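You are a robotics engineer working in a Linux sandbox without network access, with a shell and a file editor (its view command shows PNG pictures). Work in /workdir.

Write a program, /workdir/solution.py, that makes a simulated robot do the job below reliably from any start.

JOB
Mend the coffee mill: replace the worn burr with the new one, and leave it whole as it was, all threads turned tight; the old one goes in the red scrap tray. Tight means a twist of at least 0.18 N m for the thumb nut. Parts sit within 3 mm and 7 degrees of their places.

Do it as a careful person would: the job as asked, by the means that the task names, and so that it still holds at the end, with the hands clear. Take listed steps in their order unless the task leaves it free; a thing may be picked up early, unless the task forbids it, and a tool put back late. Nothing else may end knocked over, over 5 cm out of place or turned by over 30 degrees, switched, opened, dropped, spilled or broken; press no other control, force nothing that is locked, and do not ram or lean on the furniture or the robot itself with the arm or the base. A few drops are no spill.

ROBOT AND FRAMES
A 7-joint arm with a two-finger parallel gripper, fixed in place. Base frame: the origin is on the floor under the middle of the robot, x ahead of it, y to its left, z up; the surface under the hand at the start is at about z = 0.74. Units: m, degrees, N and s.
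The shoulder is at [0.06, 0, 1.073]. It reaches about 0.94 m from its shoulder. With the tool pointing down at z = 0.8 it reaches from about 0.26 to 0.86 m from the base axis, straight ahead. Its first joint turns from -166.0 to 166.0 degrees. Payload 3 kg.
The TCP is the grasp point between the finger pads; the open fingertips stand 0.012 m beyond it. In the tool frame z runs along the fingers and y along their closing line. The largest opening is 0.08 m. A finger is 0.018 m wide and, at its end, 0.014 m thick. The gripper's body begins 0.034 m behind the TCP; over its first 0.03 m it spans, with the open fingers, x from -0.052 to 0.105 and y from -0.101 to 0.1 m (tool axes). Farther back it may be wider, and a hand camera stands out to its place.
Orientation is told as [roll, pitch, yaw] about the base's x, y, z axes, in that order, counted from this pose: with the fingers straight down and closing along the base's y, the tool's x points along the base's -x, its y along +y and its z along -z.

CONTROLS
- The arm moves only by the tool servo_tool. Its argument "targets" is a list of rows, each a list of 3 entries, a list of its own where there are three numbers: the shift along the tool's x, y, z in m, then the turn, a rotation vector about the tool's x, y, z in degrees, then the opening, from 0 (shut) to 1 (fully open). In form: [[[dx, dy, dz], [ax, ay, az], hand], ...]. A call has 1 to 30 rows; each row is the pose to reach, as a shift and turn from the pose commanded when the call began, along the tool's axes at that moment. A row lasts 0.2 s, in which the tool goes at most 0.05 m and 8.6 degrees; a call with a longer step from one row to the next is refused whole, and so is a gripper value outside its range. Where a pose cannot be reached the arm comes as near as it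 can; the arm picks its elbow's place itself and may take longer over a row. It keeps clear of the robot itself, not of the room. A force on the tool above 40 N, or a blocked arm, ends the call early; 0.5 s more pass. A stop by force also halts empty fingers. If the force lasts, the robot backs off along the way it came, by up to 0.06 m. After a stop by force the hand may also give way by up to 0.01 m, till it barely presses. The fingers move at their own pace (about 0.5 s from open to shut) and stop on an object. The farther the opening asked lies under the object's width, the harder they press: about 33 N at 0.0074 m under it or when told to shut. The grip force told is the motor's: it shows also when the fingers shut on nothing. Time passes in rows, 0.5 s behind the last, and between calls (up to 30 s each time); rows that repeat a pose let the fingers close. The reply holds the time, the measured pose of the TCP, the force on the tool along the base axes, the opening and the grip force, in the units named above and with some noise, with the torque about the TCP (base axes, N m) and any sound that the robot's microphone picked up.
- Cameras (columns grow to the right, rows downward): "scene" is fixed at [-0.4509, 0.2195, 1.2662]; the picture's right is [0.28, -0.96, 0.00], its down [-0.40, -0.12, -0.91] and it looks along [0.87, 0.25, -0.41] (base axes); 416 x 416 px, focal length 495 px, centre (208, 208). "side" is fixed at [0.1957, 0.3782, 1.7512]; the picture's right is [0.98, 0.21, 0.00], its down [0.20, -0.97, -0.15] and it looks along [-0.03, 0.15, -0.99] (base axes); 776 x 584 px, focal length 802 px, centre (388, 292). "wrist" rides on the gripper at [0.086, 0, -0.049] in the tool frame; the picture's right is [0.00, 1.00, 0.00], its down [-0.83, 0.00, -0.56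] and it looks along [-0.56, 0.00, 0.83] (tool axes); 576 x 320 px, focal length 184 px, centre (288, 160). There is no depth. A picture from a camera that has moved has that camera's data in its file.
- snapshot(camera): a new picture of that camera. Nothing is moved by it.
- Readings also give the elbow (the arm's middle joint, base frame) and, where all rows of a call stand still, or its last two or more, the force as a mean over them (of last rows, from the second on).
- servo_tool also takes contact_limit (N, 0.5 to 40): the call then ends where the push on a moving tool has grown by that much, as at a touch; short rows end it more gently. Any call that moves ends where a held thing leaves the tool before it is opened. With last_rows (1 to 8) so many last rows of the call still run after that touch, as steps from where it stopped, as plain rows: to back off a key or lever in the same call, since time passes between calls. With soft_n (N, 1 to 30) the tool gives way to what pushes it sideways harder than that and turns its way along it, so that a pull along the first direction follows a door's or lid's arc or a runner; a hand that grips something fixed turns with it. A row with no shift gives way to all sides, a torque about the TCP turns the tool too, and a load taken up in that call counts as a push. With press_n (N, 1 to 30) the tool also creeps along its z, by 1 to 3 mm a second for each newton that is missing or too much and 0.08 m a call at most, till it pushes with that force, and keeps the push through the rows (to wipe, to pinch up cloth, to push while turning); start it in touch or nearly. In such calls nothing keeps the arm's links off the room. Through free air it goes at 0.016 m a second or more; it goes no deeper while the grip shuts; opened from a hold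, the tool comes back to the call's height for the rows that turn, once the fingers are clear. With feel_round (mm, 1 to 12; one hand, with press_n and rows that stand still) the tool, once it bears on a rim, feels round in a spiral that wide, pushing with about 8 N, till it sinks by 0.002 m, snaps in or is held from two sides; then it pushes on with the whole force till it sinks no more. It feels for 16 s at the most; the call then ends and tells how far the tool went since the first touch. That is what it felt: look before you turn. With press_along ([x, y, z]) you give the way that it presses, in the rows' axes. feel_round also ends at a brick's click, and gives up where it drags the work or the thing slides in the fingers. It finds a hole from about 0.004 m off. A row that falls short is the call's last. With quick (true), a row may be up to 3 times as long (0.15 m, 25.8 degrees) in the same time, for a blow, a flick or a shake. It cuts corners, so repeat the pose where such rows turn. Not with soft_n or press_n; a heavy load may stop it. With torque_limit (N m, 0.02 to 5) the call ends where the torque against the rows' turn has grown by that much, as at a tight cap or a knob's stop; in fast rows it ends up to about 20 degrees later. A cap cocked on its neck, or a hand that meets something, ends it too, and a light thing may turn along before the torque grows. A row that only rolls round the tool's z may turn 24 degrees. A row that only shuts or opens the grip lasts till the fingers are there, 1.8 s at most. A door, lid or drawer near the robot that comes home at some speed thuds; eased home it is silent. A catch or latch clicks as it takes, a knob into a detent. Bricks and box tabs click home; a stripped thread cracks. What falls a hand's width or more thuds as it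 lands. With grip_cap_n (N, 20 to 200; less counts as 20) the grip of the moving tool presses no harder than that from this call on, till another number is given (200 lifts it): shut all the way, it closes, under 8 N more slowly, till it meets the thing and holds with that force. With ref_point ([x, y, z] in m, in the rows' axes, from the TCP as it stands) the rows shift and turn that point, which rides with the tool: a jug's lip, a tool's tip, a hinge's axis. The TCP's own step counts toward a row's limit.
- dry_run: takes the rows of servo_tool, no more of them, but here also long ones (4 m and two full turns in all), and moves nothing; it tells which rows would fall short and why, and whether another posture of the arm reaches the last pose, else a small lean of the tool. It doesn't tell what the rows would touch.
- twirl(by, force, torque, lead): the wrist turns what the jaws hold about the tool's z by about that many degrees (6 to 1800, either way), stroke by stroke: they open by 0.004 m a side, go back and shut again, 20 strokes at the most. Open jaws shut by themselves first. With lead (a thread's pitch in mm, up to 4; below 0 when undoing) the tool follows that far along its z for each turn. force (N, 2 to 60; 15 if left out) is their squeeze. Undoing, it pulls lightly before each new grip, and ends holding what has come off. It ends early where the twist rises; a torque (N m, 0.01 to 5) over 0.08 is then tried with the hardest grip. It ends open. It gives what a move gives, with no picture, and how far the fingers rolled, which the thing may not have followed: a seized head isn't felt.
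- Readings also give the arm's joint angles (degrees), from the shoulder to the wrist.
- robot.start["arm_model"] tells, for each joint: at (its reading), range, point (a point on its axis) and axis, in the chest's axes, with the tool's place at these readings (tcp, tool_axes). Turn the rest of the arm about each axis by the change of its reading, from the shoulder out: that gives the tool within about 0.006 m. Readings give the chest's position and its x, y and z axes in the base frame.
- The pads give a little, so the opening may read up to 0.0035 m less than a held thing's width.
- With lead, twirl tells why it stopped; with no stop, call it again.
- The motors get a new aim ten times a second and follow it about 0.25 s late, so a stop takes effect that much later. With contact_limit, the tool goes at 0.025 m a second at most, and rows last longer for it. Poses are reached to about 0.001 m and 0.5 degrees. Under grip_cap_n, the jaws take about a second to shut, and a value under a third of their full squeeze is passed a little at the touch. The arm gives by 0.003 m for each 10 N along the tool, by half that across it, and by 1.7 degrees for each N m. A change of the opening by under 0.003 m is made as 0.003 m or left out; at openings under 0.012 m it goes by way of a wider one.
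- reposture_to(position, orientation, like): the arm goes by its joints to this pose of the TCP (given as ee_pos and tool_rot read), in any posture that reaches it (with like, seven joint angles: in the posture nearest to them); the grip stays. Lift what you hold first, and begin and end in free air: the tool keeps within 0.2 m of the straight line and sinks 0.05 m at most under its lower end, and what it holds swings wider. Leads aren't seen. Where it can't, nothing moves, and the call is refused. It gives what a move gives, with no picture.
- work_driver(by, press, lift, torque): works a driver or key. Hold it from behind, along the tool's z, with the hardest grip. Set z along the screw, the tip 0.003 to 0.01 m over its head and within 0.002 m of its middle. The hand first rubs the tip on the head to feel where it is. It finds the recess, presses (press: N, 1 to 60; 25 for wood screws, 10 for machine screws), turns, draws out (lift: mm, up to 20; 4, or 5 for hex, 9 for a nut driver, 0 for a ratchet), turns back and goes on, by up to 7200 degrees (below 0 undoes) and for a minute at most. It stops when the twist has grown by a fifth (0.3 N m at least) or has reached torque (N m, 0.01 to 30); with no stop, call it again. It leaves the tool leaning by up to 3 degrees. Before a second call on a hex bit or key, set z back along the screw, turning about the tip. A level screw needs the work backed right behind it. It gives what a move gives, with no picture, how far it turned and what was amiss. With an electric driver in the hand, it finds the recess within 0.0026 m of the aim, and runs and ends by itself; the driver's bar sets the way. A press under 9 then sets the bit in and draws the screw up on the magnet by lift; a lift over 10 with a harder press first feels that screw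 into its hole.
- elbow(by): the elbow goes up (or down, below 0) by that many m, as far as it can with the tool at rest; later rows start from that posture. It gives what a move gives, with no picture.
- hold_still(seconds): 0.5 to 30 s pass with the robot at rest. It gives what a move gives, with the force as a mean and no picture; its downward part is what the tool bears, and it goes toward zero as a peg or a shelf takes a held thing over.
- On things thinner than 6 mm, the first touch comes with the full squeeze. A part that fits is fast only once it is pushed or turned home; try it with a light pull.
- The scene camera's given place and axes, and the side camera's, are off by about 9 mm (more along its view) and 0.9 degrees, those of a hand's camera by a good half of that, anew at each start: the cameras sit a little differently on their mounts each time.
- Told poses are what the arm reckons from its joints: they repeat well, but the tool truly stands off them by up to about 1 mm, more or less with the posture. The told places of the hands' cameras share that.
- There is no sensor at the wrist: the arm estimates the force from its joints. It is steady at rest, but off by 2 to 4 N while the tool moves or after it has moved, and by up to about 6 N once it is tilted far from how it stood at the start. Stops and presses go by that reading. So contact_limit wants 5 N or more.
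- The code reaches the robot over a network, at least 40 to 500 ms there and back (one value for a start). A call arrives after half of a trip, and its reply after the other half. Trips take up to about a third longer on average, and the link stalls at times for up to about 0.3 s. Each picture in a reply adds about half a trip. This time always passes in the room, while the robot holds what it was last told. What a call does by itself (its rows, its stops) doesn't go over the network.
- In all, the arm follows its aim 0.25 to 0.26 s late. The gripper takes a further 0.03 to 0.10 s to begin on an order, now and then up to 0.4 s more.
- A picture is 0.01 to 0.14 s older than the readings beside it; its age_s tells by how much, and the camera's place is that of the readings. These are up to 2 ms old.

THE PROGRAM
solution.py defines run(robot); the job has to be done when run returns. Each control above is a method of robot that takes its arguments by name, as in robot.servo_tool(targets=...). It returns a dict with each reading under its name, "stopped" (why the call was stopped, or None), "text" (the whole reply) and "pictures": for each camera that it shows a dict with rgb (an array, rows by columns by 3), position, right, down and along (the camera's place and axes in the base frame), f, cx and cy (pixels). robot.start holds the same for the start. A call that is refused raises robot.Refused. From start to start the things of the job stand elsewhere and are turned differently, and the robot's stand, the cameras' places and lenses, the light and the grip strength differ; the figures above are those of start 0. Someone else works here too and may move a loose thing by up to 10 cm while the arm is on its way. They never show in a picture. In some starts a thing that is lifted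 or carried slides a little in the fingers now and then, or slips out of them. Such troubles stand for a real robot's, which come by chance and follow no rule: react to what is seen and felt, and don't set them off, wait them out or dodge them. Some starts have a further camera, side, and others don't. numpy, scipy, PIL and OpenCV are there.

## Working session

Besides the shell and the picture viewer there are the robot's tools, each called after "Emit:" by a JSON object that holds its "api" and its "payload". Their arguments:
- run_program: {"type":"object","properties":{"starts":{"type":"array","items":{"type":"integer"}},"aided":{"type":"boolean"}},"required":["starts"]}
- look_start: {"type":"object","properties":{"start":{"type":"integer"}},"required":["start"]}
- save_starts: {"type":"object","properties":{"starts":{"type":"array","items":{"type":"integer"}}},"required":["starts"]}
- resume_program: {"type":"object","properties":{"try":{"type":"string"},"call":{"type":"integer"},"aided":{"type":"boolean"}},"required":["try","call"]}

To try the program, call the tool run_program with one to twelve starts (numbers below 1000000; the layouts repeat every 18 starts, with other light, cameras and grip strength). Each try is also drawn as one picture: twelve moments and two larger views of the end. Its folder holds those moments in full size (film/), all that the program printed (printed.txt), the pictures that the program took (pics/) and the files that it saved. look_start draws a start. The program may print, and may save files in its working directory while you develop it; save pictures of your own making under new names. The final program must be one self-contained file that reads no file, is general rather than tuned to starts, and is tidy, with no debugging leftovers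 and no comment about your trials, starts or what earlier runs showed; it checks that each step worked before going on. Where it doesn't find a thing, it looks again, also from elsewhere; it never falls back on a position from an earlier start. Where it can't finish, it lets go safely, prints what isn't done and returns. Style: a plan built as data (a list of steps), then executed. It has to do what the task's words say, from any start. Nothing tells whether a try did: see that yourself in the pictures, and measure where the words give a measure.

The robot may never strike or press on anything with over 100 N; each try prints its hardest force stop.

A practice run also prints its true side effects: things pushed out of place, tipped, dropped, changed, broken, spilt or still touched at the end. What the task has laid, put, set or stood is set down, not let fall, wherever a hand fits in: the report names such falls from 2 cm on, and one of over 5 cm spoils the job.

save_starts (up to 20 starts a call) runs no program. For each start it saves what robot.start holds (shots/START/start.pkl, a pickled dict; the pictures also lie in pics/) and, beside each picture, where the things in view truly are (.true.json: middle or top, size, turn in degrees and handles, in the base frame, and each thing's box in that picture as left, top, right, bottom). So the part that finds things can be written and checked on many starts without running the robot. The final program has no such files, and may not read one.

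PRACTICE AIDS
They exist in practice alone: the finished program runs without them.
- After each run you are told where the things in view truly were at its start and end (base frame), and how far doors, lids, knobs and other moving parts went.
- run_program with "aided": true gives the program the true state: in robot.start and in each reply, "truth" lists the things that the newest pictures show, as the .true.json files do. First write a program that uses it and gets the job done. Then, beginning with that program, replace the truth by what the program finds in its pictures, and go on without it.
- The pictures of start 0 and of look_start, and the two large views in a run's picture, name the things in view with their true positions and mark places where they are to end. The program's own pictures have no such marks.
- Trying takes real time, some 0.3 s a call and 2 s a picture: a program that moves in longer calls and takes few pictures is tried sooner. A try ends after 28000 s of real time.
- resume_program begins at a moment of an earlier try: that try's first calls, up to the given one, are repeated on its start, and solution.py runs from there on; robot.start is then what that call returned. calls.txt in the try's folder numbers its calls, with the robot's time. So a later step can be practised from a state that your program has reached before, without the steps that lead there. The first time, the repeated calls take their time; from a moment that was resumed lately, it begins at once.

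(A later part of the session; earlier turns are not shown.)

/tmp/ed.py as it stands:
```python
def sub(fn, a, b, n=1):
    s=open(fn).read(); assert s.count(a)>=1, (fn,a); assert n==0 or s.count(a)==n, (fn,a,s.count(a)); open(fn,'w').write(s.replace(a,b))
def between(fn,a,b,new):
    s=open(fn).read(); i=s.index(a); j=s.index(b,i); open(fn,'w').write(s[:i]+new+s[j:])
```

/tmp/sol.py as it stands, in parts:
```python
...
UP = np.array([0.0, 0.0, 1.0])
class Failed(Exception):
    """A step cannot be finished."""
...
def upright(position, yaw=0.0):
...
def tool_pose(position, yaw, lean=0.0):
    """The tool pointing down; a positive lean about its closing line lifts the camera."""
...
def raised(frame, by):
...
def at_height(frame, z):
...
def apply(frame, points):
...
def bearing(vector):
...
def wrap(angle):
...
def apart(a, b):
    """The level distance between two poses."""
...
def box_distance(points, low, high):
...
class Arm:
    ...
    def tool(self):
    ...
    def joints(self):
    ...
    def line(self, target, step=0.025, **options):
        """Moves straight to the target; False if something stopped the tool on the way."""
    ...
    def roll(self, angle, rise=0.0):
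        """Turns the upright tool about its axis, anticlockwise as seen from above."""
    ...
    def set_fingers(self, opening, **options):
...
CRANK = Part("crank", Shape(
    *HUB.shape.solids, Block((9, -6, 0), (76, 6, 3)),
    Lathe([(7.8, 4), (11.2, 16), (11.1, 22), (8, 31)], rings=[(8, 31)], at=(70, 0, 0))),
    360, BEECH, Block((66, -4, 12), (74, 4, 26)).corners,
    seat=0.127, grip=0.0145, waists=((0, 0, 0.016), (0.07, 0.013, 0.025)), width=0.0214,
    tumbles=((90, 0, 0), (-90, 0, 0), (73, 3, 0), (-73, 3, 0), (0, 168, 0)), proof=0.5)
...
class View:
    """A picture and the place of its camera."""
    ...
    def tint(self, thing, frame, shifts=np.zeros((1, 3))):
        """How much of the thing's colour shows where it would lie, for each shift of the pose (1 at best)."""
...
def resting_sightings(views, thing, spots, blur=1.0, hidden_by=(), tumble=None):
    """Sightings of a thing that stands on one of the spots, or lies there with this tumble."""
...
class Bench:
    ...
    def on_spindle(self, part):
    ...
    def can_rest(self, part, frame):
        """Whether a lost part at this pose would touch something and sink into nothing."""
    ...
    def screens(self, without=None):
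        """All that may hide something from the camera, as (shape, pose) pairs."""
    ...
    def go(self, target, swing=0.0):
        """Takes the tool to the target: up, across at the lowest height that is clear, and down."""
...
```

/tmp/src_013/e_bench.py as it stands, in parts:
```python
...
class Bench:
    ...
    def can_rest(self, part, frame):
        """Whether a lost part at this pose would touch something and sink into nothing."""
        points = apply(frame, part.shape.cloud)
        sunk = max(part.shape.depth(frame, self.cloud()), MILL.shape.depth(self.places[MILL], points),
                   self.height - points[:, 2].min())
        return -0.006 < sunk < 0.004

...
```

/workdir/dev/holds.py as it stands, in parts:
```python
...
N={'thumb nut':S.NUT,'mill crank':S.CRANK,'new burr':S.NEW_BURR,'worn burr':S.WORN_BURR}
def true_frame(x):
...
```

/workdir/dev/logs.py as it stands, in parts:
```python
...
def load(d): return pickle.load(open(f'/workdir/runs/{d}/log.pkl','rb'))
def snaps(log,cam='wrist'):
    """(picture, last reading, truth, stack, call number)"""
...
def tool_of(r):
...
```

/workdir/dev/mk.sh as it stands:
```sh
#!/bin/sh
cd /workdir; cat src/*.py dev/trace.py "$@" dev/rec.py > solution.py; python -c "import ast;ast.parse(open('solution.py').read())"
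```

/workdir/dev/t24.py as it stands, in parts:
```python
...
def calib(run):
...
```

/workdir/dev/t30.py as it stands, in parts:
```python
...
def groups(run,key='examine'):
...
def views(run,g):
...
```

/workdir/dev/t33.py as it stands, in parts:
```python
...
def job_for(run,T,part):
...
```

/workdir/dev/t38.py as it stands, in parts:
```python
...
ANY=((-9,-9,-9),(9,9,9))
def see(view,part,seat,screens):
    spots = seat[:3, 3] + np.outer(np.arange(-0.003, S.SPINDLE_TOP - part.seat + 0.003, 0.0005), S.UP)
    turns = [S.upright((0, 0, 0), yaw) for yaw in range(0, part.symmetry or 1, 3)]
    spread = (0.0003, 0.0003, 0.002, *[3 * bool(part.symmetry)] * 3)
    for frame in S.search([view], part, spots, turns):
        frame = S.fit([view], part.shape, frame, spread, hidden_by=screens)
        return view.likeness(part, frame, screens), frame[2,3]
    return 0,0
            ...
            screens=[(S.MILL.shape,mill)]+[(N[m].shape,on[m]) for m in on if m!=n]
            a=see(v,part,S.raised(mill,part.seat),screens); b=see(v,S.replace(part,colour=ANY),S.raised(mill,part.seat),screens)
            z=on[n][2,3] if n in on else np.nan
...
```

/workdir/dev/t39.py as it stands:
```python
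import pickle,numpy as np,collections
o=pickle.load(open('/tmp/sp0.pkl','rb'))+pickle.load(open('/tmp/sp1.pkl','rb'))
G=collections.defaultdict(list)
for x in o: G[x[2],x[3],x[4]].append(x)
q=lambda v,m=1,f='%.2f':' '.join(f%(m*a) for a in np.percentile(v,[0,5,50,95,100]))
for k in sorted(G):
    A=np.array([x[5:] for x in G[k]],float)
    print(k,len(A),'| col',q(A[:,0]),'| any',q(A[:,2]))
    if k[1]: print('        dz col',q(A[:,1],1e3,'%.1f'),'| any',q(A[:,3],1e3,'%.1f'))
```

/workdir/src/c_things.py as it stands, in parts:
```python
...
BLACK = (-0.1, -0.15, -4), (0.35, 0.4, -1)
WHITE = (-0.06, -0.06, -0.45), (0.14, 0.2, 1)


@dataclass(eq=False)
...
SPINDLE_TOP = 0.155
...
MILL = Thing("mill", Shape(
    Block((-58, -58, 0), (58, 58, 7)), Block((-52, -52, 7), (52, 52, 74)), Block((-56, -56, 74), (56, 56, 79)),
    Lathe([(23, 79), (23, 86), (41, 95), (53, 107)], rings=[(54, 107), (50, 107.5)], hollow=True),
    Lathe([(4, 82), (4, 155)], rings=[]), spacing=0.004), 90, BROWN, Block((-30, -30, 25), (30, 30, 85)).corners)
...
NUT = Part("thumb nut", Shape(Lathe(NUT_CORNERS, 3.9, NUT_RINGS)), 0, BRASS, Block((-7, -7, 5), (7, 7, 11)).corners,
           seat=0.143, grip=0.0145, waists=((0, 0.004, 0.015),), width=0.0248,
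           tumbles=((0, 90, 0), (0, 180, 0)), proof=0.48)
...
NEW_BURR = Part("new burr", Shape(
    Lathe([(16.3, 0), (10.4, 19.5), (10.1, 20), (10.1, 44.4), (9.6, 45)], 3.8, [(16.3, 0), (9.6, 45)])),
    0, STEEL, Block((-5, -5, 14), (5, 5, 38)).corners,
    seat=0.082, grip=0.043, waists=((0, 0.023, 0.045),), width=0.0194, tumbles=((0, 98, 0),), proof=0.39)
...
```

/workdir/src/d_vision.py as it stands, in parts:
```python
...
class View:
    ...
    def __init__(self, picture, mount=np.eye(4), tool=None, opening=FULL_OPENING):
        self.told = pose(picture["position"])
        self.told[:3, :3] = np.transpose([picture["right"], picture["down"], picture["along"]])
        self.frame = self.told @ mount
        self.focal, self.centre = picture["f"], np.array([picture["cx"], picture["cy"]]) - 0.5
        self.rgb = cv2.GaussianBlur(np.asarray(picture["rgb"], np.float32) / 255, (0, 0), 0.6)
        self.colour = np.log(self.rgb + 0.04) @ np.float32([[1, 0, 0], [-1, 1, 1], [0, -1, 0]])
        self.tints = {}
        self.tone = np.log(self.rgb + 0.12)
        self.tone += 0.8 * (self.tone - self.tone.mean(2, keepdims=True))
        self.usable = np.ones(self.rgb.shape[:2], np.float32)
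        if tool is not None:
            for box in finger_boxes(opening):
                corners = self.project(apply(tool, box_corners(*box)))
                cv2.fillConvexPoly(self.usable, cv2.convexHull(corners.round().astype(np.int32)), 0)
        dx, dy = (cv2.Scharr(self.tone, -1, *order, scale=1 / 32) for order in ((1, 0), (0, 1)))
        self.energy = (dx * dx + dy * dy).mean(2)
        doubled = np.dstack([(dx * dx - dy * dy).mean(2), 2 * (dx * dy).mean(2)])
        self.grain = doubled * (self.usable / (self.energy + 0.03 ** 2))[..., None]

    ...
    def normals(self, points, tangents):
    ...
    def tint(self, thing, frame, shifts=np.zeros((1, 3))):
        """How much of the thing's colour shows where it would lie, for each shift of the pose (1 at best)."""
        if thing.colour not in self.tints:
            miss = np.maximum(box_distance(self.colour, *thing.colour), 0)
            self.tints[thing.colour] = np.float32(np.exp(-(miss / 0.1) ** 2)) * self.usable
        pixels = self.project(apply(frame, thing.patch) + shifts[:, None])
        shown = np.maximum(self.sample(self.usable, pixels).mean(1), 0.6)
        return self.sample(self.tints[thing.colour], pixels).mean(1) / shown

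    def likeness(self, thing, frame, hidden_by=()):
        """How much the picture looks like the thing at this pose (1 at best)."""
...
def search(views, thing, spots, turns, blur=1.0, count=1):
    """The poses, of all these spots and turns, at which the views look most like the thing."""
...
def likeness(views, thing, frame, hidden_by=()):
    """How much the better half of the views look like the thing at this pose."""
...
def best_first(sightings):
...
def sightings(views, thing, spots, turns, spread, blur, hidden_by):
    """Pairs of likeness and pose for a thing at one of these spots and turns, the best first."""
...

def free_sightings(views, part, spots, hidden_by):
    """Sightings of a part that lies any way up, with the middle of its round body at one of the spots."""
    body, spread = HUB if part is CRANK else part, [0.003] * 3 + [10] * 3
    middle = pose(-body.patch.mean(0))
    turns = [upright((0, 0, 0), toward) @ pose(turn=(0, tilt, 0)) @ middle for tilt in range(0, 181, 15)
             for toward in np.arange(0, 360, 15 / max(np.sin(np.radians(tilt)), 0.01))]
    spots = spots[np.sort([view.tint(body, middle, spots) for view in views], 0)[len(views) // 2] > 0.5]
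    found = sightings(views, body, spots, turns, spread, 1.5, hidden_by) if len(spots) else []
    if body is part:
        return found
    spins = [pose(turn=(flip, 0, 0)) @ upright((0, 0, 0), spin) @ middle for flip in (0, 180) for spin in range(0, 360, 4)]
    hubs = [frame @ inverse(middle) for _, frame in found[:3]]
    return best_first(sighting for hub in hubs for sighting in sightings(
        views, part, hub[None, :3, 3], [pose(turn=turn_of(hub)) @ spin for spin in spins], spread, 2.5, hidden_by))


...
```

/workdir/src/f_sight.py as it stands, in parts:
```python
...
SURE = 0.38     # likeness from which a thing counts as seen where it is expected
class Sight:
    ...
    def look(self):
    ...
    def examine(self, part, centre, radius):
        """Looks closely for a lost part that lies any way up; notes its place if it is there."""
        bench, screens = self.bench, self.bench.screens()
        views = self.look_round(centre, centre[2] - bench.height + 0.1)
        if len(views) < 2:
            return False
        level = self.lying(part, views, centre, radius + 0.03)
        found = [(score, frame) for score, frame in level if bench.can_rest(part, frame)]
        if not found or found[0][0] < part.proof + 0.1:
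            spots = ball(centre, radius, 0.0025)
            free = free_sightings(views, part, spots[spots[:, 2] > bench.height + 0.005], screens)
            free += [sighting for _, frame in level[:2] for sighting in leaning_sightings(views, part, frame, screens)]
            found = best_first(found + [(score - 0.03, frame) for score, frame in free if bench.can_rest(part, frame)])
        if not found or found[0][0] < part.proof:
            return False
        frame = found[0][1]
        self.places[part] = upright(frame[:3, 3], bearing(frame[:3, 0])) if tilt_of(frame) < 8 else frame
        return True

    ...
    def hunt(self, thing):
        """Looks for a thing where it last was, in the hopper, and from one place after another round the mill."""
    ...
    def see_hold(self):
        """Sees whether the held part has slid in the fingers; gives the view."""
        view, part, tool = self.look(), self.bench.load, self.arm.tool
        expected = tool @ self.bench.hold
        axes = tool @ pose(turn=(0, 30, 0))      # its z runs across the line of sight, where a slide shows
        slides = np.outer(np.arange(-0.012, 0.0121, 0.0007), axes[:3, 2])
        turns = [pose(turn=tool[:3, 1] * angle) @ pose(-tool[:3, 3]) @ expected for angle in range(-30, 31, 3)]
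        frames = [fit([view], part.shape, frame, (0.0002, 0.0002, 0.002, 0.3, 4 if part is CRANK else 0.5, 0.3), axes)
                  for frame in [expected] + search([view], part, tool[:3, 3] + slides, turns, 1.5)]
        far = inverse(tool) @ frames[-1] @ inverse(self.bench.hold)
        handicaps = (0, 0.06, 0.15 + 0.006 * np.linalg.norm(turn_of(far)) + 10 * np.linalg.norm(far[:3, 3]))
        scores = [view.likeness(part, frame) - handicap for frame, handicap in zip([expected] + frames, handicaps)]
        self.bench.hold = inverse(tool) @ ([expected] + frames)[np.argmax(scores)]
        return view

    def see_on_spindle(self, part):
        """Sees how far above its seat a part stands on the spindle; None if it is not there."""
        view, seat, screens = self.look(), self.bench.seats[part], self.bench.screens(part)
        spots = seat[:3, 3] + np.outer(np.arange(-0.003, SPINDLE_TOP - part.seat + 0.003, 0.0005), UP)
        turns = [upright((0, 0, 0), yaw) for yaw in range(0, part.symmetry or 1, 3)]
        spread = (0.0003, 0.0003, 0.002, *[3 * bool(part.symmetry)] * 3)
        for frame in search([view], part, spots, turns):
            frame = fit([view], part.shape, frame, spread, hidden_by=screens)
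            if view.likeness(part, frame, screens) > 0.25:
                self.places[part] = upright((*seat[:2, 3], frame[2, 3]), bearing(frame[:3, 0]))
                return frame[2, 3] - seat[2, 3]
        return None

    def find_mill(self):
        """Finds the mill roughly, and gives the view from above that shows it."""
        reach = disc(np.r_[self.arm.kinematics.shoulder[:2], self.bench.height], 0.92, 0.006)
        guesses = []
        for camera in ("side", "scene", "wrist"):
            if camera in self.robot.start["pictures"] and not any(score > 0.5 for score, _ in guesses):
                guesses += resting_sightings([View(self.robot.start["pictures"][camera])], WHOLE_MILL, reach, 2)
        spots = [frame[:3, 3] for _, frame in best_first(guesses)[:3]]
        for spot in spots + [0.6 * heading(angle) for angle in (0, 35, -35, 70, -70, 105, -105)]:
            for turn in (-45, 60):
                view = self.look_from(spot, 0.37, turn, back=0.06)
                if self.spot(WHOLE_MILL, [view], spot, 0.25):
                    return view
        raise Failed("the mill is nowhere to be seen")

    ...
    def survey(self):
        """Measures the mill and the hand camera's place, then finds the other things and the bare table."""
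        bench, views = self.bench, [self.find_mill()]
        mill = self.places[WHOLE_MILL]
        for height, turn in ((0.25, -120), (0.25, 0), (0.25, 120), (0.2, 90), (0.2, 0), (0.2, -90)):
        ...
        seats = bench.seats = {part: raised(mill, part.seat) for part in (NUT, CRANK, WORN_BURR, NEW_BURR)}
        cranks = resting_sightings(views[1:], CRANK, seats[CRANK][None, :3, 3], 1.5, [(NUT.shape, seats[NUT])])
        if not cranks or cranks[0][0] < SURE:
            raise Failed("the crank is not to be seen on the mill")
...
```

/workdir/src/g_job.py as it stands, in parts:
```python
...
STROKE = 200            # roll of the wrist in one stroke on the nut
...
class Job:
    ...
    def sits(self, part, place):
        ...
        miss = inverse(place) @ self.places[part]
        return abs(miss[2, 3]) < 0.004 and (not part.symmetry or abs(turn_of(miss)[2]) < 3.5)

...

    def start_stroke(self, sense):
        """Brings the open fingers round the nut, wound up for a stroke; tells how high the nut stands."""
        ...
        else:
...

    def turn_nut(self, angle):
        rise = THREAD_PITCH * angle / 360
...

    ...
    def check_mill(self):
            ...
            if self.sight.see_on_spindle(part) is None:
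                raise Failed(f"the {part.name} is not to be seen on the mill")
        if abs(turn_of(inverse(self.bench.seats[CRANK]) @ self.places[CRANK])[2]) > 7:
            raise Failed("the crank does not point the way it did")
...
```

```bash
cd /workdir; cat > /tmp/e4.py <<'E'
import sys; sys.path.insert(0,'/tmp')
from ed import *
G='/workdir/src/g_job.py'; F='/workdir/src/f_sight.py'; V='/workdir/src/d_vision.py'; T='/workdir/src/c_things.py'
sub(T,'''WHITE = (-0.06, -0.06, -0.45), (0.14, 0.2, 1)
''','''WHITE = (-0.06, -0.06, -0.45), (0.14, 0.2, 1)
ANY_COLOUR = (-9, -9, -9), (9, 9, 9)
''')
s=open(T).read()+'''

def by_outline(part):
    """The part without its colour, which glare or the mirrored hopper can hide; only the nut is too plain for that."""
    return part if part is NUT else replace(part, colour=ANY_COLOUR)
'''
open(T,'w').write(s)
sub(V,'''        self.tints = {}
''','''        self.glare = np.float32([0.15, 0, 0]) * (self.rgb[..., :1] > 0.97)      # red that may be cut off at white
        self.tints = {}
''')
sub(V,'''            miss = np.maximum(box_distance(self.colour, *thing.colour), 0)
''','''            low, high = thing.colour
            miss = np.maximum(box_distance(self.colour, low - self.glare, high), 0)
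''')
sub(V,'''def free_sightings(''','''def spindle_sightings(views, part, seat, hidden_by):
    """Sightings of a part that is on the spindle, at its seat or higher up."""
    spots = seat[:3, 3] + np.outer(np.arange(-0.003, SPINDLE_TOP - part.seat + 0.003, 0.0005), UP)
    turns = [upright((0, 0, 0), yaw) for yaw in range(0, part.symmetry or 1, 3)]
    spread = (0.0003, 0.0003, 0.002, *[3 * bool(part.symmetry)] * 3)
    return sightings(views, by_outline(part), spots, turns, spread, 1, hidden_by)


def free_sightings(''')
between(F,'        view, seat, screens = self.look(), self.bench.seats[part]','    def find_mill','''        seat = self.bench.seats[part]
        found = spindle_sightings([self.look()], part, seat, self.bench.screens(part))
        if not found or found[0][0] < 0.35:
            return None
        frame = found[0][1]
        self.places[part] = upright((*seat[:2, 3], frame[2, 3]), bearing(frame[:3, 0]))
        return frame[2, 3] - seat[2, 3]

''')
sub(F,'''        found = [(score, frame) for score, frame in level if bench.can_rest(part, frame)]
''','''        found = best_first(level + spindle_sightings(views, part, bench.seats[part], screens))
        found = [(score, frame) for score, frame in found if bench.can_rest(part, frame)]
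''')
sub(F,'''            free = free_sightings(views, part, spots[spots[:, 2] > bench.height + 0.005], screens)
''','''            mirrors = part is NEW_BURR and centre[2] > self.places[MILL][2, 3] + part.seat
            free = free_sightings(views, by_outline(part) if mirrors else part,
                                  spots[spots[:, 2] > bench.height + 0.005], screens)
''')
sub(F,'''        expected = tool @ self.bench.hold
''','''        expected, model = tool @ self.bench.hold, by_outline(part)
''')
sub(F,'search([view], part, tool[:3, 3] + slides, turns, 1.5)','search([view], model, tool[:3, 3] + slides, turns, 1.5)')
sub(F,'view.likeness(part, frame) - handicap','view.likeness(model, frame) - handicap')
sub(G,'return abs(miss[2, 3]) < 0.004 and','return miss[2, 3] < 0.004 and')
E
python /tmp/e4.py; cd dev; python - <<'E'
import re
s=open('t38.py').read()
i=s.index('def see('); j=s.index('out=[]')
s=s[:i]+'''def see(view,part,seat,screens):
    f=S.spindle_sightings([view],part,seat,screens)
    return (f[0][0],f[0][1][2,3]) if f else (0,0)
'''+s[j:]
s=s.replace("b=see(v,S.replace(part,colour=ANY),S.raised(mill,part.seat),screens)","b=a")
open('t38.py','w').write(s)
E
export OMP_NUM_THREADS=1; (python t38.py 0 & python t38.py 1; wait); python t39.py | sed 's/| any.*//'
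```

```text
('mill crank', False, 'examine') 30 | col 0.10 0.10 0.15 0.21 0.26 
('mill crank', False, 'reach_for') 32 | col 0.10 0.11 0.15 0.19 0.21 
('mill crank', False, 'sits') 29 | col 0.06 0.10 0.16 0.23 0.24 
('mill crank', True, 'check_mill') 40 | col 0.60 0.64 0.70 0.75 0.78 
        dz col -1.5 -1.1 -0.0 1.5 1.6 
('mill crank', True, 'examine') 3 | col 0.57 0.57 0.59 0.63 0.63 
        dz col -0.1 -0.0 1.1 4.0 4.3 
('mill crank', True, 'reach_for') 24 | col 0.60 0.64 0.71 0.75 0.77 
        dz col -0.9 -0.7 0.7 3.7 3.9 
('mill crank', True, 'sits') 21 | col 0.58 0.60 0.68 0.75 0.77 
        dz col -1.0 -0.2 0.9 3.6 3.6 
('new burr', False, 'examine') 3 | col 0.24 0.24 0.28 0.29 0.29 
('new burr', True, 'examine') 24 | col 0.49 0.50 0.62 0.68 0.68 
        dz col -2.5 -1.9 -0.4 1.1 1.1 
('new burr', True, 'reach_for') 8 | col 0.56 0.57 0.64 0.69 0.70 
        dz col -0.9 -0.7 0.8 2.6 2.8 
('new burr', True, 'sits') 29 | col 0.52 0.53 0.65 0.72 0.77 
        dz col -2.9 -2.0 1.2 2.0 2.2 
('thumb nut', False, 'examine') 33 | col 0.00 0.00 0.00 0.08 0.09 
('thumb nut', False, 'reach_for') 56 | col 0.00 0.00 0.00 0.05 0.09 
('thumb nut', False, 'sits') 50 | col 0.00 0.00 0.00 0.03 0.06 
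('thumb nut', True, 'check_mill') 40 | col 0.47 0.52 0.59 0.66 0.68 
        dz col -2.8 -1.8 -0.1 0.5 1.7 
('thumb nut', True, 'sits') 20 | col 0.52 0.55 0.62 0.71 0.71 
        dz col -2.3 -2.2 -0.9 -0.3 -0.1 
('thumb nut', True, 'start_stroke') 172 | col 0.42 0.55 0.67 0.77 0.81 
        dz col -1.8 -1.0 0.0 1.0 1.6 
('worn burr', False, 'examine') 3 | col 0.24 0.24 0.28 0.29 0.29 
('worn burr', True, 'examine') 3 | col 0.40 0.41 0.48 0.68 0.70 
        dz col -1.9 -1.9 -1.7 1.5 1.8 
('worn burr', True, 'reach_for') 24 | col 0.58 0.59 0.64 0.71 0.73 
        dz col -1.0 -0.9 0.5 2.0 3.2 
```

```bash
cd /workdir; cat > /tmp/e5.py <<'E'
import sys; sys.path.insert(0,'/tmp')
from ed import *
G='/workdir/src/g_job.py'; F='/workdir/src/f_sight.py'
sub(F,'found[0][0] < 0.35:','found[0][0] < (0.2 if part is NUT else SURE):')
sub(F,'''        cranks = resting_sightings(views[1:], CRANK, seats[CRANK][None, :3, 3], 1.5, [(NUT.shape, seats[NUT])])
''','''        cranks = spindle_sightings(views[1:], CRANK, seats[CRANK], [(NUT.shape, seats[NUT])])
''')
between(G,'    def start_stroke(self','    def turn_nut','''    def find_on_spindle(self, part):
        """Looks again, from elsewhere, for a part that has to be on the spindle."""
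        self.sight.hunt(part)
        if not self.bench.on_spindle(part):
            raise Failed(f"the {part.name} has left the spindle")

    def start_stroke(self, sense):
        """Brings the open fingers round the nut, wound up for a stroke; tells how high the nut stands."""
        arm, seat, middle = self.arm, self.bench.seats[NUT], self.arm.kinematics.roll_middle
        yaw = bearing(seat[:3, 3] - arm.kinematics.shoulder) - middle - sense * STROKE / 2
        start = at_height(tool_pose(seat[:3, 3], yaw), self.places[NUT][2, 3] + NUT.grip)
        arm.set_fingers(NUT.width + 0.015)
        if np.linalg.norm((arm.aim - start)[:3, 3]) < 0.005:
            arm.roll(arm.joints[6] - middle - sense * STROKE / 2)
        else:
            self.bench.go(raised(start, 0.04))
        arm.line(start, step=0.01)
        if self.sight.see_on_spindle(NUT) is None:
            self.find_on_spindle(NUT)
            self.bench.go(raised(start, 0.04))
        if abs(self.places[NUT][2, 3] + NUT.grip - arm.aim[2, 3]) > 0.001:
            arm.line(at_height(start, self.places[NUT][2, 3] + NUT.grip), step=0.01)
        return self.places[NUT][2, 3] - seat[2, 3]

''')
sub(G,'''                raise Failed(f"the {part.name} is not to be seen on the mill")
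''','''                self.find_on_spindle(part)
''')
E
python /tmp/e5.py; cd dev; cat > t40.py <<'E'
"""tints and likeness at the truth in the survey and hover pictures"""
from t24 import *
import glob
for d in sorted(glob.glob('/workdir/runs/01[234]_*'))[int(sys.argv[1])::2]:
    run=os.path.basename(d)
    try: mount,mill=calib(run)
    except Exception as e: continue
    sn=snaps(load(run)); sv=[x for x in sn if 'survey' in x[3] and 'hunt' not in x[3] and 'find_mill' not in x[3]][:6]
    V=[S.View(p,mount,tool_of(r),r['grip_width']) for p,r,*_ in sv]; T={}
    for x in sv: T.update(x[2])
    top=lambda th,f,V=V:np.mean(sorted(v.tint(th,f)[0] for v in V)[len(V)//2:])
    seat=S.raised(mill,S.CRANK.seat); cr=S.spindle_sightings(V,S.CRANK,seat,[(S.NUT.shape,S.raised(mill,S.NUT.seat))])
    s='%s mill %.2f/%.2f crank %.2f dy %.1f tint %.2f'%(run,top(S.WHOLE_MILL,mill),S.likeness(V,S.WHOLE_MILL,mill),cr[0][0],S.wrap(S.bearing(cr[0][1][:3,0])-T['mill crank']['yaw']),top(S.CRANK,cr[0][1]))
    if 'scrap' in T: s+=' tray %.2f'%top(S.TRAY,S.upright((*T['scrap']['top'][:2],.74),T['scrap']['yaw']),V[:3])
    if 'new burr' in T: s+=' burr %.2f'%top(S.NEW_BURR,true_frame(T['new burr']),V[:3])
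    s+=' | hover'
    for p,r,TT,st,i in sn:
        if 'reach_for' in st and 'see_on_spindle' not in st:
            n=min((n for n in N if n in TT),key=lambda n:np.linalg.norm(true_frame(TT[n])[:2,3]-r['ee_pos'][:2]))
            if TT[n]['tilt']<3: s+=' %s %.2f'%(n[:1],S.View(p,mount,tool_of(r),r['grip_width']).tint(N[n],true_frame(TT[n]))[0])
    print(s[:170],'clip %.2f'%np.mean([(v.rgb[...,0]>.97).mean() for v in V]),flush=True)
E
export OMP_NUM_THREADS=1; (python t40.py 0 > /tmp/o1 & python t40.py 1 > /tmp/o2; wait); sort /tmp/o1 /tmp/o2
```

```text
012_start0 mill 0.82/0.68 crank 0.65 dy -0.4 tint 1.00 tray 0.89 burr 1.00 | hover clip 0.16
012_start1 mill 0.87/0.69 crank 0.67 dy -0.0 tint 1.00 tray 0.87 burr 1.00 | hover clip 0.00
012_start10 mill 0.81/0.67 crank 0.71 dy 0.6 tint 1.00 tray 1.00 burr 0.94 | hover t 0.92 clip 0.02
012_start14 mill 0.92/0.73 crank 0.73 dy -0.2 tint 1.00 tray 0.94 burr 1.00 | hover clip 0.07
012_start15 mill 0.94/0.74 crank 0.73 dy 0.4 tint 1.00 tray 0.96 burr 0.68 | hover clip 0.07
012_start2 mill 0.93/0.74 crank 0.73 dy -0.1 tint 1.00 tray 0.95 burr 0.99 | hover t 0.88 w 1.00 n 0.98 clip 0.17
012_start4 mill 0.94/0.72 crank 0.73 dy 0.1 tint 1.00 tray 0.70 burr 1.00 | hover clip 0.10
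012_start5 mill 0.95/0.75 crank 0.75 dy -0.5 tint 1.00 tray 0.95 burr 1.00 | hover clip 0.09
013_start18 mill 0.88/0.65 crank 0.57 dy 0.0 tint 0.93 tray 0.88 burr 1.00 | hover n 1.00 m 1.00 clip 0.29
013_start19 mill 0.89/0.72 crank 0.68 dy 0.0 tint 1.00 tray 1.00 burr 1.00 | hover n 1.00 m 0.96 t 0.88 clip 0.02
013_start20 mill 0.94/0.69 crank 0.67 dy 0.2 tint 1.00 tray 0.93 burr 0.93 | hover n 1.00 n 1.00 m 1.00 m 1.00 t 0.77 clip 0.01
013_start21 mill 0.96/0.70 crank 0.68 dy -0.1 tint 1.00 tray 0.94 burr 0.93 | hover n 0.86 m 0.93 t 0.88 clip 0.00
013_start22 mill 0.94/0.71 crank 0.71 dy -0.5 tint 1.00 tray 0.70 burr 1.00 | hover n 0.93 n 0.97 m 1.00 t 0.84 clip 0.11
013_start23 mill 0.91/0.72 crank 0.70 dy -0.1 tint 1.00 tray 0.90 burr 0.98 | hover n 0.87 n 0.75 n 0.80 m 0.67 t 0.80 clip 0.12
013_start24 mill 0.97/0.66 crank 0.62 dy -0.1 tint 1.00 tray 0.72 burr 1.00 | hover n 1.00 n 1.00 n 1.00 n 1.00 n 1.00 n 1.00 n 1.00 n 1.00 n 1.00 n 1.00 m 0.83 t 0.88 clip 0.07
013_start25 mill 0.92/0.73 crank 0.70 dy 0.0 tint 1.00 tray 0.89 burr 1.00 | hover n 1.00 m 1.00 t 0.88 clip 0.02
013_start26 mill 0.84/0.73 crank 0.70 dy -0.1 tint 1.00 tray 1.00 burr 0.97 | hover n 1.00 n 1.00 m 1.00 t 0.87 clip 0.06
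013_start27 mill 0.94/0.75 crank 0.75 dy 0.1 tint 1.00 tray 0.94 burr 1.00 | hover n 1.00 n 1.00 m 1.00 t 0.52 clip 0.08
013_start28 mill 0.82/0.69 crank 0.70 dy -0.3 tint 1.00 tray 1.00 burr 0.79 | hover n 0.57 n 0.55 n 0.49 n 0.59 n 0.52 n 0.55 n 0.52 clip 0.09
013_start29 mill 0.96/0.71 crank 0.70 dy -0.3 tint 1.00 tray 0.92 burr 0.87 | hover n 1.00 m 1.00 t 1.00 clip 0.05
014_start30 mill 0.88/0.77 crank 0.71 dy -0.1 tint 1.00 tray 0.98 burr 1.00 | hover n 1.00 m 0.83 t 0.89 clip 0.10
014_start31 mill 0.92/0.71 crank 0.70 dy 0.2 tint 1.00 tray 1.00 burr 1.00 | hover n 0.89 n 0.89 m 1.00 t 0.90 clip 0.05
014_start32 mill 0.90/0.74 crank 0.73 dy 0.0 tint 1.00 tray 0.91 burr 1.00 | hover n 1.00 m 1.00 t 0.78 clip 0.00
014_start33 mill 0.91/0.71 crank 0.68 dy 0.0 tint 1.00 tray 0.72 burr 0.52 | hover n 1.00 m 1.00 t 0.84 clip 0.11
014_start34 mill 0.95/0.77 crank 0.76 dy 0.3 tint 1.00 tray 0.90 burr 1.00 | hover n 1.00 m 1.00 t 0.76 clip 0.00
014_start35 mill 0.93/0.71 crank 0.74 dy -0.1 tint 1.00 tray 0.93 burr 0.99 | hover n 0.91 n 1.00 n 1.00 m 0.72 t 0.95 clip 0.04
014_start36 mill 0.87/0.67 crank 0.60 dy -0.8 tint 0.99 tray 0.75 burr 1.00 | hover n 0.93 m 1.00 clip 0.31
014_start37 mill 0.92/0.73 crank 0.71 dy -0.5 tint 1.00 tray 1.00 burr 1.00 | hover n 1.00 m 0.96 t 0.96 clip 0.00
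014_start38 mill 0.94/0.70 crank 0.67 dy -0.2 tint 1.00 tray 0.99 burr 1.00 | hover n 0.99 m 0.94 t 0.83 clip 0.08
014_start39 mill 0.89/0.74 crank 0.70 dy -0.3 tint 1.00 tray 0.97 burr 0.81 | hover n 0.89 m 1.00 t 0.71 t 1.00 t 0.92 clip 0.00
014_start40 mill 0.91/0.70 crank 0.69 dy 0.4 tint 1.00 tray 0.73 burr 1.00 | hover n 1.00 clip 0.02
014_start41 mill 0.92/0.76 crank 0.75 dy -0.6 tint 1.00 tray 0.96 burr 1.00 | hover m 1.00 n 1.00 m 1.00 t 0.87 clip 0.07
```

```bash
cd /workdir; sh dev/mk.sh; cp -r src /tmp/src_015; cd dev; timeout 500 python t33.py 014_start36 "mill crank" 236 2>&1 | tail -3; timeout 300 python t33.py 014_start33 "new burr" 2>&1 | tail -4
```

```text
014_start36 236 True [(0.63, 3), (0.43, 90), (0.41, 90)] [0.221 0.573 0.882] ([0.221, 0.574, 0.881], 5, 'd 0.034') 173s
014_start33 154 True [(0.67, 0), (0.39, 0), (0.2, 0)] [0.416 0.601 0.843] ([0.417, 0.601, 0.844], 0, 'd 0.001') 8s
014_start33 167 True [(0.64, 0), (0.42, 0), (0.17, 0)] [0.416 0.601 0.843] ([0.417, 0.601, 0.844], 0, 'd 0.001') 6s
014_start33 192 True [(0.64, 0), (0.39, 0), (0.17, 0)] [0.416 0.601 0.844] ([0.417, 0.601, 0.844], 0, 'd 0.001') 8s
```

```bash
cd /workdir/dev; cat > t41.py <<'E'
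from t33 import *
for run,name in (('014_start40','new burr'),('012_start0','new burr'),('013_start24','new burr'),('013_start20','mill crank'),('013_start18','mill crank'),('012_start10','mill crank')):
    part=N[name]; out=[]
    for g in groups(run):
        T={}
        for x in g: T.update(x[2])
        job=job_for(run,T,part); V=views(run,g)
        f=S.spindle_sightings(V,part,job.bench.seats[part],job.bench.screens())
        out.append('%.2f%s'%(f[0][0],'' if job.bench.can_rest(part,f[0][1]) else 'x') if f else '-')
    print(run,name,*out,flush=True)
E
python t41.py; timeout 420 python t33.py 014_start40 "new burr" $(python -c "
from t30 import *
print(groups('014_start40')[1][0][4])")
```

```text
014_start40 new burr - 0.29 0.19 0.01 0.08 - - 0.00 -
012_start0 new burr 0.61 0.11 0.42 0.35 0.42 0.40 0.35 - - 0.06x - - - - - - - - -
013_start24 new burr 0.09x 0.02 0.02 - 0.04 0.03 0.03 - - -
013_start20 mill crank 0.04 - 0.09 0.09 0.12 0.17 0.12 0.17 0.11 0.21 0.20 0.19 0.20 - 0.09 0.08 0.20 -
013_start18 mill crank 0.01 0.11 0.01 -
012_start10 mill crank - 0.12 0.03 0.24
014_start40 162 False [(0.33, 22), (0.29, 0), (0.2, 0)] False ([-0.409, -0.007, 0.013], 99, 'd 0.936') 302s/tmp/sol.py:628: RuntimeWarning: Mean of empty slice.
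  agreement = view.agreement(moved, view.normals(points, tangents), grain).mean(1)
numpy/_core/_methods.py:136: RuntimeWarning: invalid value encountered in divide
  ret = um.true_divide(
```

```bash
cd /workdir; cat > /tmp/e6.py <<'E'
import sys; sys.path.insert(0,'/tmp')
from ed import *
V='/workdir/src/d_vision.py'; B='/workdir/src/e_bench.py'
sub(V,'view.normals(points, tangents), grain).mean(1)','view.normals(points, tangents), grain).sum(1) / max(len(points), 1)')
sub(B,'''        points = apply(frame, part.shape.cloud)
        sunk =''','''        if any(twin.shape is part.shape and apart(frame, place) < 0.01 for twin, place in self.places.items()):
            return False
        points = apply(frame, part.shape.cloud)
        sunk =''')
E
python /tmp/e6.py; cd dev; export OMP_NUM_THREADS=1; (timeout 570 python t33.py 012_start0 "new burr" 27 38 52 65 > /tmp/o1 2>&1 & timeout 570 python t33.py 014_start40 "new burr" 162 > /tmp/o2 2>&1; wait); cat /tmp/o1 /tmp/o2
```

```text
012_start0 27 False [(0.27, 120), (0.25, 117), (0.23, 95)] False ([0.363, 0.62, 0.762], 0, 'd 0.152') 310s
012_start0 38 False [(0.32, 98), (0.3, 98), (0.26, 98)] False ([0.363, 0.62, 0.762], 0, 'd 0.280') 36s
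012_start0 52 False [(0.28, 98), (0.26, 98), (0.24, 98)] False ([0.363, 0.62, 0.762], 0, 'd 0.230') 29s
012_start0 65 True [(0.53, 0), (0.35, 0), (0.27, 98)] [0.362 0.62  0.762] ([0.363, 0.62, 0.762], 0, 'd 0.001') 9s
014_start40 162 False [(0.33, 22), (0.29, 0), (0.2, 0)] False ([-0.409, -0.007, 0.013], 99, 'd 0.936') 306s
```

```bash
cd /workdir; sh dev/mk.sh; rm -rf /tmp/src_015; cp -r src /tmp/src_015
```

```text
(no output)
```

Emit:
{"api": "run_program", "payload": {"starts": [36,42,43,44,45,46,47,48,49,50,51,52], "aided": true}}

```text
start 36: the program ran to its end; ended at 601 s after 301 calls; force stops 0; side effects: none; picture: runs/015_start36/film.png
truly, at the start (base frame, m): new burr middle [0.363, 0.62, 0.762], turned -120.0 degrees; mill crank middle [0.221, 0.574, 0.882], turned -75.0 degrees; thumb nut middle [0.212, 0.608, 0.89], turned -135.0 degrees; worn burr middle [0.212, 0.608, 0.844], turned -135.0 degrees; scrap top [0.086, 0.515, 0.744], turned -53.0 degrees; fermenting jar leaflet middle [0.429, 0.42, 0.873], turned 45.0 degrees
truly, at the end (base frame, m): new burr middle [0.212, 0.609, 0.844], turned -38.0 degrees; mill crank middle [0.22, 0.574, 0.882], turned -77.0 degrees; thumb nut middle [0.212, 0.608, 0.89], turned -72.0 degrees; worn burr middle [0.083, 0.516, 0.766], turned -147.0 degrees; scrap top [0.086, 0.515, 0.744], turned -53.0 degrees; red scrap tray middle [0.086, 0.515, 0.75], turned -53.0 degrees; fermenting jar leaflet middle [0.429, 0.42, 0.873], turned 45.0 degrees
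(0.4247 0.4170 0.7396 t0 y-46) 
  spot scrap tray [(0.74, 0), (0.47, 0), (0.31, 0)] (0.0839 0.5161 0.7396 t0 y123) 
  spot new burr [(0.42, 0), (0.18, 0), (0.14, 0)] (0.3643 0.6179 0.7396 t0 y0) 

# take thumb nut 41.0 -0.5 -0.1 0.7 1.5 2.1 3.0 3.4 4.1 5.0 5.7 6.4 
# park thumb nut 181.6   carry stance 0.019 sw0 lean-0 [0.021 0.62  0.754]
  hold moved [ 0.4 -0.1  0.7] [-0.   0.3  0. ]
  short -1.0 (goal tilt 0)

# park crank 200.5   plan_grasp stance 0.011 sw0 lean-0 [0.213 0.608 0.881]
  on spindle crank -0.7 0.9
  carry stance 0.042 sw0 lean-0 [0.113 0.724 0.754]
  hold moved [-0.6 -0.4 -0.4] [ 0.2 -1.5 -0.3]
  short -1.2 (goal tilt 0)

# scrap worn burr 233.5   plan_grasp stance 0.020 sw0 lean-0 [0.213 0.608 0.865]
  on spindle worn burr 1.5 
  carry stance 0.000 sw0 lean-0 [0.084 0.516 0.787]
  hold moved [ 0.2 -0.1  0.8] [ 0.1 -0.3  0. ]
  spot scrap tray [(0.58, 0), (0.29, 0), (0.25, 0)] (0.0869 0.5125 0.7396 t0 y127) 
  short 0.6 (goal tilt 0)

# put_on new burr 262.1   plan_grasp stance 0.004 sw0 lean-0 [0.364 0.618 0.783]
  spot new burr [(0.59, 0), (0.2, 0), (0.2, 0)] (0.3642 0.6203 0.7396 t0 y0) 
  carry stance 0.020 sw0 lean0 [0.213 0.607 0.864]
  hold moved [ 0.4 -0.2  0.8] [ 0.1 -0.1  0. ]
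  short 18.5 (goal tilt 0)
  felt z0.1244  it sank and bears again, or is held from 
  on spindle new burr 0.5 

# put_on crank 300.1   plan_grasp stance 0.020 sw0 lean10 [0.113 0.724 0.755]
  spot crank [(0.82, 0), (0.41, 0), (0.28, 0)] (0.1134 0.7229 0.7396 t0 y-91) 
  short 0.1 (goal tilt 0)
  on spindle crank 1.7 -1.0

# put_on thumb nut 361.2   plan_grasp stance 0.005 sw0 lean-0 [0.021 0.62  0.754]
  spot thumb nut [(0.87, 0), (0.09, 0), (0.07, 0)] (0.0224 0.6197 0.7396 t0 y0) 
  carry stance 0.000 sw0 lean0 [0.213 0.607 0.904]
  hold moved [ 0.3 -0.1  0.6] [-0.   0.1  0. ]
  short 0.0 (goal tilt 0)
  on spindle thumb nut 6.1 

# run_down 388.6 7.7 6.7 6.1 5.6 4.8 4.2 3.5 2.7 2.0 1.1 0.3 -0.3 -0.3 
# tighten 525.9 -0.1 246764225774224
# check_mill 550.6   on spindle thumb nut None 
  examine thumb nut [(0.56, 8), (0.54, 0), (0.3, 50)] ('(0.2114 0.6088 0.8821 t0 y0)', array([0.2114, 0.6088, 0.8896])) TRUE c[0.212, 0.608, 0.89] t0 y-72.0
  on spindle crank -0.6 -1.9

# check_scrap worn burr 568.7   spot scrap tray [(0.65, 0), (0.3, 0), (0.26, 0)] (0.0884 0.5163 0.7396 t0 y126) 
  spot worn burr [(0.69, 0), (-0.02, 0)] (0.0836 0.5161 0.7436 t0 y-0) 
The mill has its new burr, and the worn one is in the scrap tray.

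# withdraw 597.0 real 1393 s, cpu 156 s

start 42: the program ran to its end; ended at 514 s after 196 calls; force stops 2, the hardest at 53 N; side effects: none; picture: runs/015_start42/film.png
truly, at the start (base frame, m): new burr middle [0.225, 0.574, 0.762], turned 106.0 degrees; mill crank middle [0.415, 0.575, 0.882], turned 15.0 degrees; thumb nut middle [0.382, 0.566, 0.89], turned -45.0 degrees; worn burr middle [0.382, 0.566, 0.844], turned -45.0 degrees; scrap top [0.4, 0.427, 0.744], turned 54.0 degrees
truly, at the end (base frame, m): new burr middle [0.225, 0.574, 0.762], turned 106.0 degrees; mill crank middle [0.586, 0.521, 0.755], turned -2.0 degrees; thumb nut middle [0.258, 0.702, 0.747], turned -158.0 degrees; worn burr middle [0.382, 0.566, 0.844], turned -40.0 degrees; scrap top [0.4, 0.427, 0.744], turned 54.0 degrees; red scrap tray middle [0.4, 0.427, 0.75], turned 54.0 degrees; fermenting jar leaflet middle [0.57, 0.782, 0.873], turned 135.0 degrees

# survey 0.0   spot mill [(0.68, 0), (0.43, 0), (0.27, 0)] (0.3779 0.5632 0.7400 t0 y46) 
  spot leaflet stand [(0.85, 0), (0.48, 0), (0.4, 0)] (0.5697 0.7804 0.7397 t0 y45) 
  spot scrap tray [(0.83, 0), (0.43, 0), (0.27, 0)] (0.3999 0.4270 0.7397 t0 y55) 
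  spot new burr [(0.68, 0), (0.34, 0), (0.2, 0)] (0.2250 0.5735 0.7397 t0 y0) 

# take thumb nut 39.4 -0.2 0.4 1.0 1.3 2.3 3.0 3.7 4.5 5.1 5.9 6.9 
# park thumb nut 174.6   carry stance 0.001 sw0 lean-0 [0.258 0.702 0.754]
  short -0.0 (goal tilt 0)

# park crank 196.7   plan_grasp stance 0.011 sw0 lean-0 [0.382 0.566 0.881]
  on spindle crank -0.3 0.2
The crank slipped out of the fingers.
  SLIP crank at 0.000 from mill, z 0.189 clock 212.4 TRUE c[0.583, 0.532, 0.772] t152 y-175.0
  examine crank [(0.09, 3), (0.08, 0), (0.05, 2)] NO TRUE c[0.595, 0.522, 0.751] t90 y-144.0
  lying crank [(0.35, 90), (0.26, 90), (0.25, 168)] (0.3613 0.6281 0.7509 t90 y-135)
  lying crank [(0.6, 90), (0.46, 73), (0.39, 90)] (0.6329 0.5291 0.7509 t90 y-144)
  examine crank [(0.7, 90), (0.52, 73), (0.36, 90)] ('(0.6327 0.5292 0.7509 t90 y-145)', array([0.5949, 0.5214, 0.7509])) TRUE c[0.595, 0.522, 0.751] t90 y-144.0
  plan_grasp None
  plan_grasp stance 0.098 sw0 lean-9 [0.564 0.505 0.76 ]
  carry stance 0.108 sw0 lean54 [0.517 0.46  0.766]
  hold moved [0.4 0.1 0.3] [-0.2  0.8 -0. ]
  short 1.0 (goal tilt 27)
  examine crank [(0.72, 0), (0.27, 73), (0.27, 73)] ('(0.5556 0.5197 0.7397 t0 y-117)', array([0.5396, 0.4881, 0.7552])) TRUE c[0.54, 0.488, 0.755] t0 y-117.0
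  plan_grasp stance 0.023 sw0 lean-0 [0.556 0.52  0.754]
  spot crank [(0.83, 0), (0.22, 0), (0.19, 0)] (0.5556 0.5200 0.7397 t0 y-117) 
  carry stance 0.004 sw0 lean-0 [0.55  0.522 0.754]
  hold moved [ 0.6 -0.2  1.1] [-0.2 -0.7  0.2]
  short -1.1 (goal tilt 0)

# scrap worn burr 488.3   plan_grasp stance 0.020 sw0 lean-0 [0.382 0.566 0.865]
  on spindle worn burr -1.2 
Stopped, as the worn burr sticks fast. Not done: stand the worn burr in the scrap tray; put the new burr on; put the crank on; put the thumb nut on; run the thumb nut down; tighten the thumb nut; check the mill; check the scrap tray.

# withdraw 504.2   carry stance 0.013 sw0 lean-0 [0.146 0.662 0.783]
real 1626 s, cpu 583 s

start 43: the program ran to its end; ended at 663 s after 447 calls; force stops 0; side effects: none; picture: runs/015_start43/film.png
truly, at the start (base frame, m): new burr middle [0.201, 0.712, 0.762], turned 84.0 degrees; mill crank middle [0.15, 0.562, 0.882], turned -30.0 degrees; thumb nut middle [0.12, 0.58, 0.89], turned -90.0 degrees; worn burr middle [0.12, 0.58, 0.844], turned -90.0 degrees; scrap top [0.063, 0.442, 0.744], turned -36.0 degrees; fermenting jar leaflet middle [0.406, 0.6, 0.873], turned 90.0 degrees
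truly, at the end (base frame, m): new burr middle [0.12, 0.58, 0.844], turned -42.0 degrees; mill crank middle [0.149, 0.561, 0.882], turned -34.0 degrees; thumb nut middle [0.12, 0.58, 0.89], turned 129.0 degrees; worn burr middle [0.064, 0.44, 0.766], turned -171.0 degrees; scrap top [0.063, 0.442, 0.744], turned -36.0 degrees; red scrap tray middle [0.063, 0.442, 0.75], turned -36.0 degrees; fermenting jar leaflet middle [0.406, 0.6, 0.873], turned 90.0 degrees
, 0), (0.4, 0)] (0.4052 0.5977 0.7398 t0 y-0) 
  spot scrap tray [(0.84, 0), (0.49, 0), (0.35, 0)] (0.0638 0.4391 0.7398 t0 y144) 
  spot new burr [(0.61, 0), (0.19, 0), (0.17, 0)] (0.2009 0.7114 0.7398 t0 y0) 

# take thumb nut 39.6 -0.6 0.2 0.8 1.8 2.5 3.2 3.7 4.5 5.0 5.9 6.6 
# park thumb nut 174.0   carry stance 0.003 sw0 lean0 [0.032 0.727 0.754]
  hold moved [0.9 0.  1.5] [-0.   0.3 -0. ]
  short -1.4 (goal tilt 0)

# park crank 191.8   plan_grasp stance 0.011 sw0 lean-0 [0.12  0.579 0.881]
  on spindle crank -0.5 0.1
  carry stance 0.012 sw0 lean-0 [0.212 0.403 0.754]
  hold moved [-0.5  0.2 -0.5] [-0.2 -0.5 -0.3]
  short 0.1 (goal tilt 0)

# scrap worn burr 224.7   plan_grasp stance 0.020 sw0 lean-0 [0.12  0.579 0.865]
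  on spindle worn burr 0.1 
  carry stance 0.000 sw0 lean-0 [0.064 0.439 0.787]
  hold moved [0.4 0.1 0.3] [-0.1  0.2  0. ]
  spot scrap tray [(0.79, 0), (0.32, 0), (0.28, 0)] (0.0649 0.4413 0.7398 t0 y144) 
  short 0.1 (goal tilt 0)

# put_on new burr 257.3   plan_grasp stance 0.000 sw0 lean-0 [0.201 0.711 0.783]
  spot new burr [(0.65, 0), (0.15, 0), (0.15, 0)] (0.2005 0.7113 0.7398 t0 y0) 
  carry stance 0.020 sw0 lean0 [0.12  0.58  0.865]
  hold moved [0.2 0.3 0.6] [-0.2 -0.2  0. ]
  short -0.6 (goal tilt 0)
  on spindle new burr -0.2 

# put_on crank 294.7   plan_grasp stance 0.010 sw0 lean-0 [0.212 0.403 0.754]
  spot crank [(0.78, 0), (0.27, 0), (0.27, 0)] (0.2129 0.4027 0.7398 t0 y46) 
  hold moved [0.1 0.5 0.1] [-0.4 -0.4  0.1]
  short -0.4 (goal tilt 0)
  on spindle crank -1.1 0.3

# put_on thumb nut 335.2   plan_grasp stance 0.000 sw0 lean-0 [0.032 0.727 0.754]
  spot thumb nut [(0.87, 0), (0.09, 0), (0.07, 0)] (0.0317 0.7277 0.7398 t0 y0) 
  carry stance 0.000 sw0 lean0 [0.12  0.58  0.904]
  short 0.6 (goal tilt 0)
  felt z0.1650  it sank and bears again, or is held from 
  on spindle thumb nut 6.3 

# run_down 364.2 7.6 6.8 6.1 5.5 4.7 4.1 3.2 2.9 
# tighten 443.9 2.8 66666666666666666666666666666666666666662.1 22222222222222222222222222222222222222221.3 66666666666666666666666666666666666666660.5 66666666666666666666666666666666662222220.2 6622266662226662226
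# check_mill 654.0   on spindle thumb nut -0.4 
  on spindle crank -0.1 -3.4

# check_scrap worn burr 655.1   spot scrap tray [(0.85, 0), (0.31, 0), (0.3, 0)] (0.0620 0.4430 0.7398 t0 y142) 
  spot worn burr [(0.62, 0), (0.07, 0)] (0.0645 0.4388 0.7438 t0 y0) 
The mill has its new burr, and the worn one is in the scrap tray.

# withdraw 659.2 real 1602 s, cpu 99 s

start 44: the program ran to its end; ended at 539 s after 285 calls; force stops 0; side effects: none; picture: runs/015_start44/film.png
truly, at the start (base frame, m): new burr middle [0.369, 0.341, 0.762], turned -178.0 degrees; mill crank middle [0.451, 0.469, 0.882], turned 15.0 degrees; thumb nut middle [0.417, 0.46, 0.89], turned -45.0 degrees; worn burr middle [0.417, 0.46, 0.844], turned -45.0 degrees; scrap top [0.494, 0.303, 0.744], turned 35.0 degrees
truly, at the end (base frame, m): new burr middle [0.418, 0.46, 0.844], turned -89.0 degrees; mill crank middle [0.451, 0.467, 0.882], turned 13.0 degrees; thumb nut middle [0.417, 0.46, 0.89], turned 10.0 degrees; worn burr middle [0.493, 0.304, 0.766], turned -10.0 degrees; scrap top [0.494, 0.303, 0.744], turned 35.0 degrees; red scrap tray middle [0.494, 0.303, 0.75], turned 35.0 degrees

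# survey 0.0   spot mill [(0.65, 0), (0.34, 0), (0.29, 0)] (0.4096 0.4601 0.7400 t0 y45) 
  spot leaflet stand [(0.82, 0), (0.44, 0), (0.43, 0)] (0.6043 0.6736 0.7396 t0 y45) 
  spot scrap tray [(0.78, 0), (0.31, 0), (0.28, 0)] (0.4929 0.3038 0.7396 t0 y35) 
  spot new burr [(0.56, 0), (0.28, 0), (0.27, 0)] (0.3683 0.3410 0.7396 t0 y0) 

# take thumb nut 41.9 -0.5 0.4 1.0 1.8 2.1 3.1 3.7 4.6 5.2 5.9 6.7 
# park thumb nut 182.9   carry stance 0.000 sw0 lean0 [0.248 0.523 0.754]
  hold moved [-0.6 -0.1 -0.9] [-0. -0. -0.]
  short 0.5 (goal tilt 0)

# park crank 200.0   plan_grasp stance 0.011 sw0 lean-0 [0.417 0.46  0.881]
  on spindle crank -0.1 0.2
  carry stance 0.000 sw0 lean0 [0.353 0.628 0.754]
  hold moved [ 0.4  0.1 -0.4] [-0.1  2.6  0.1]
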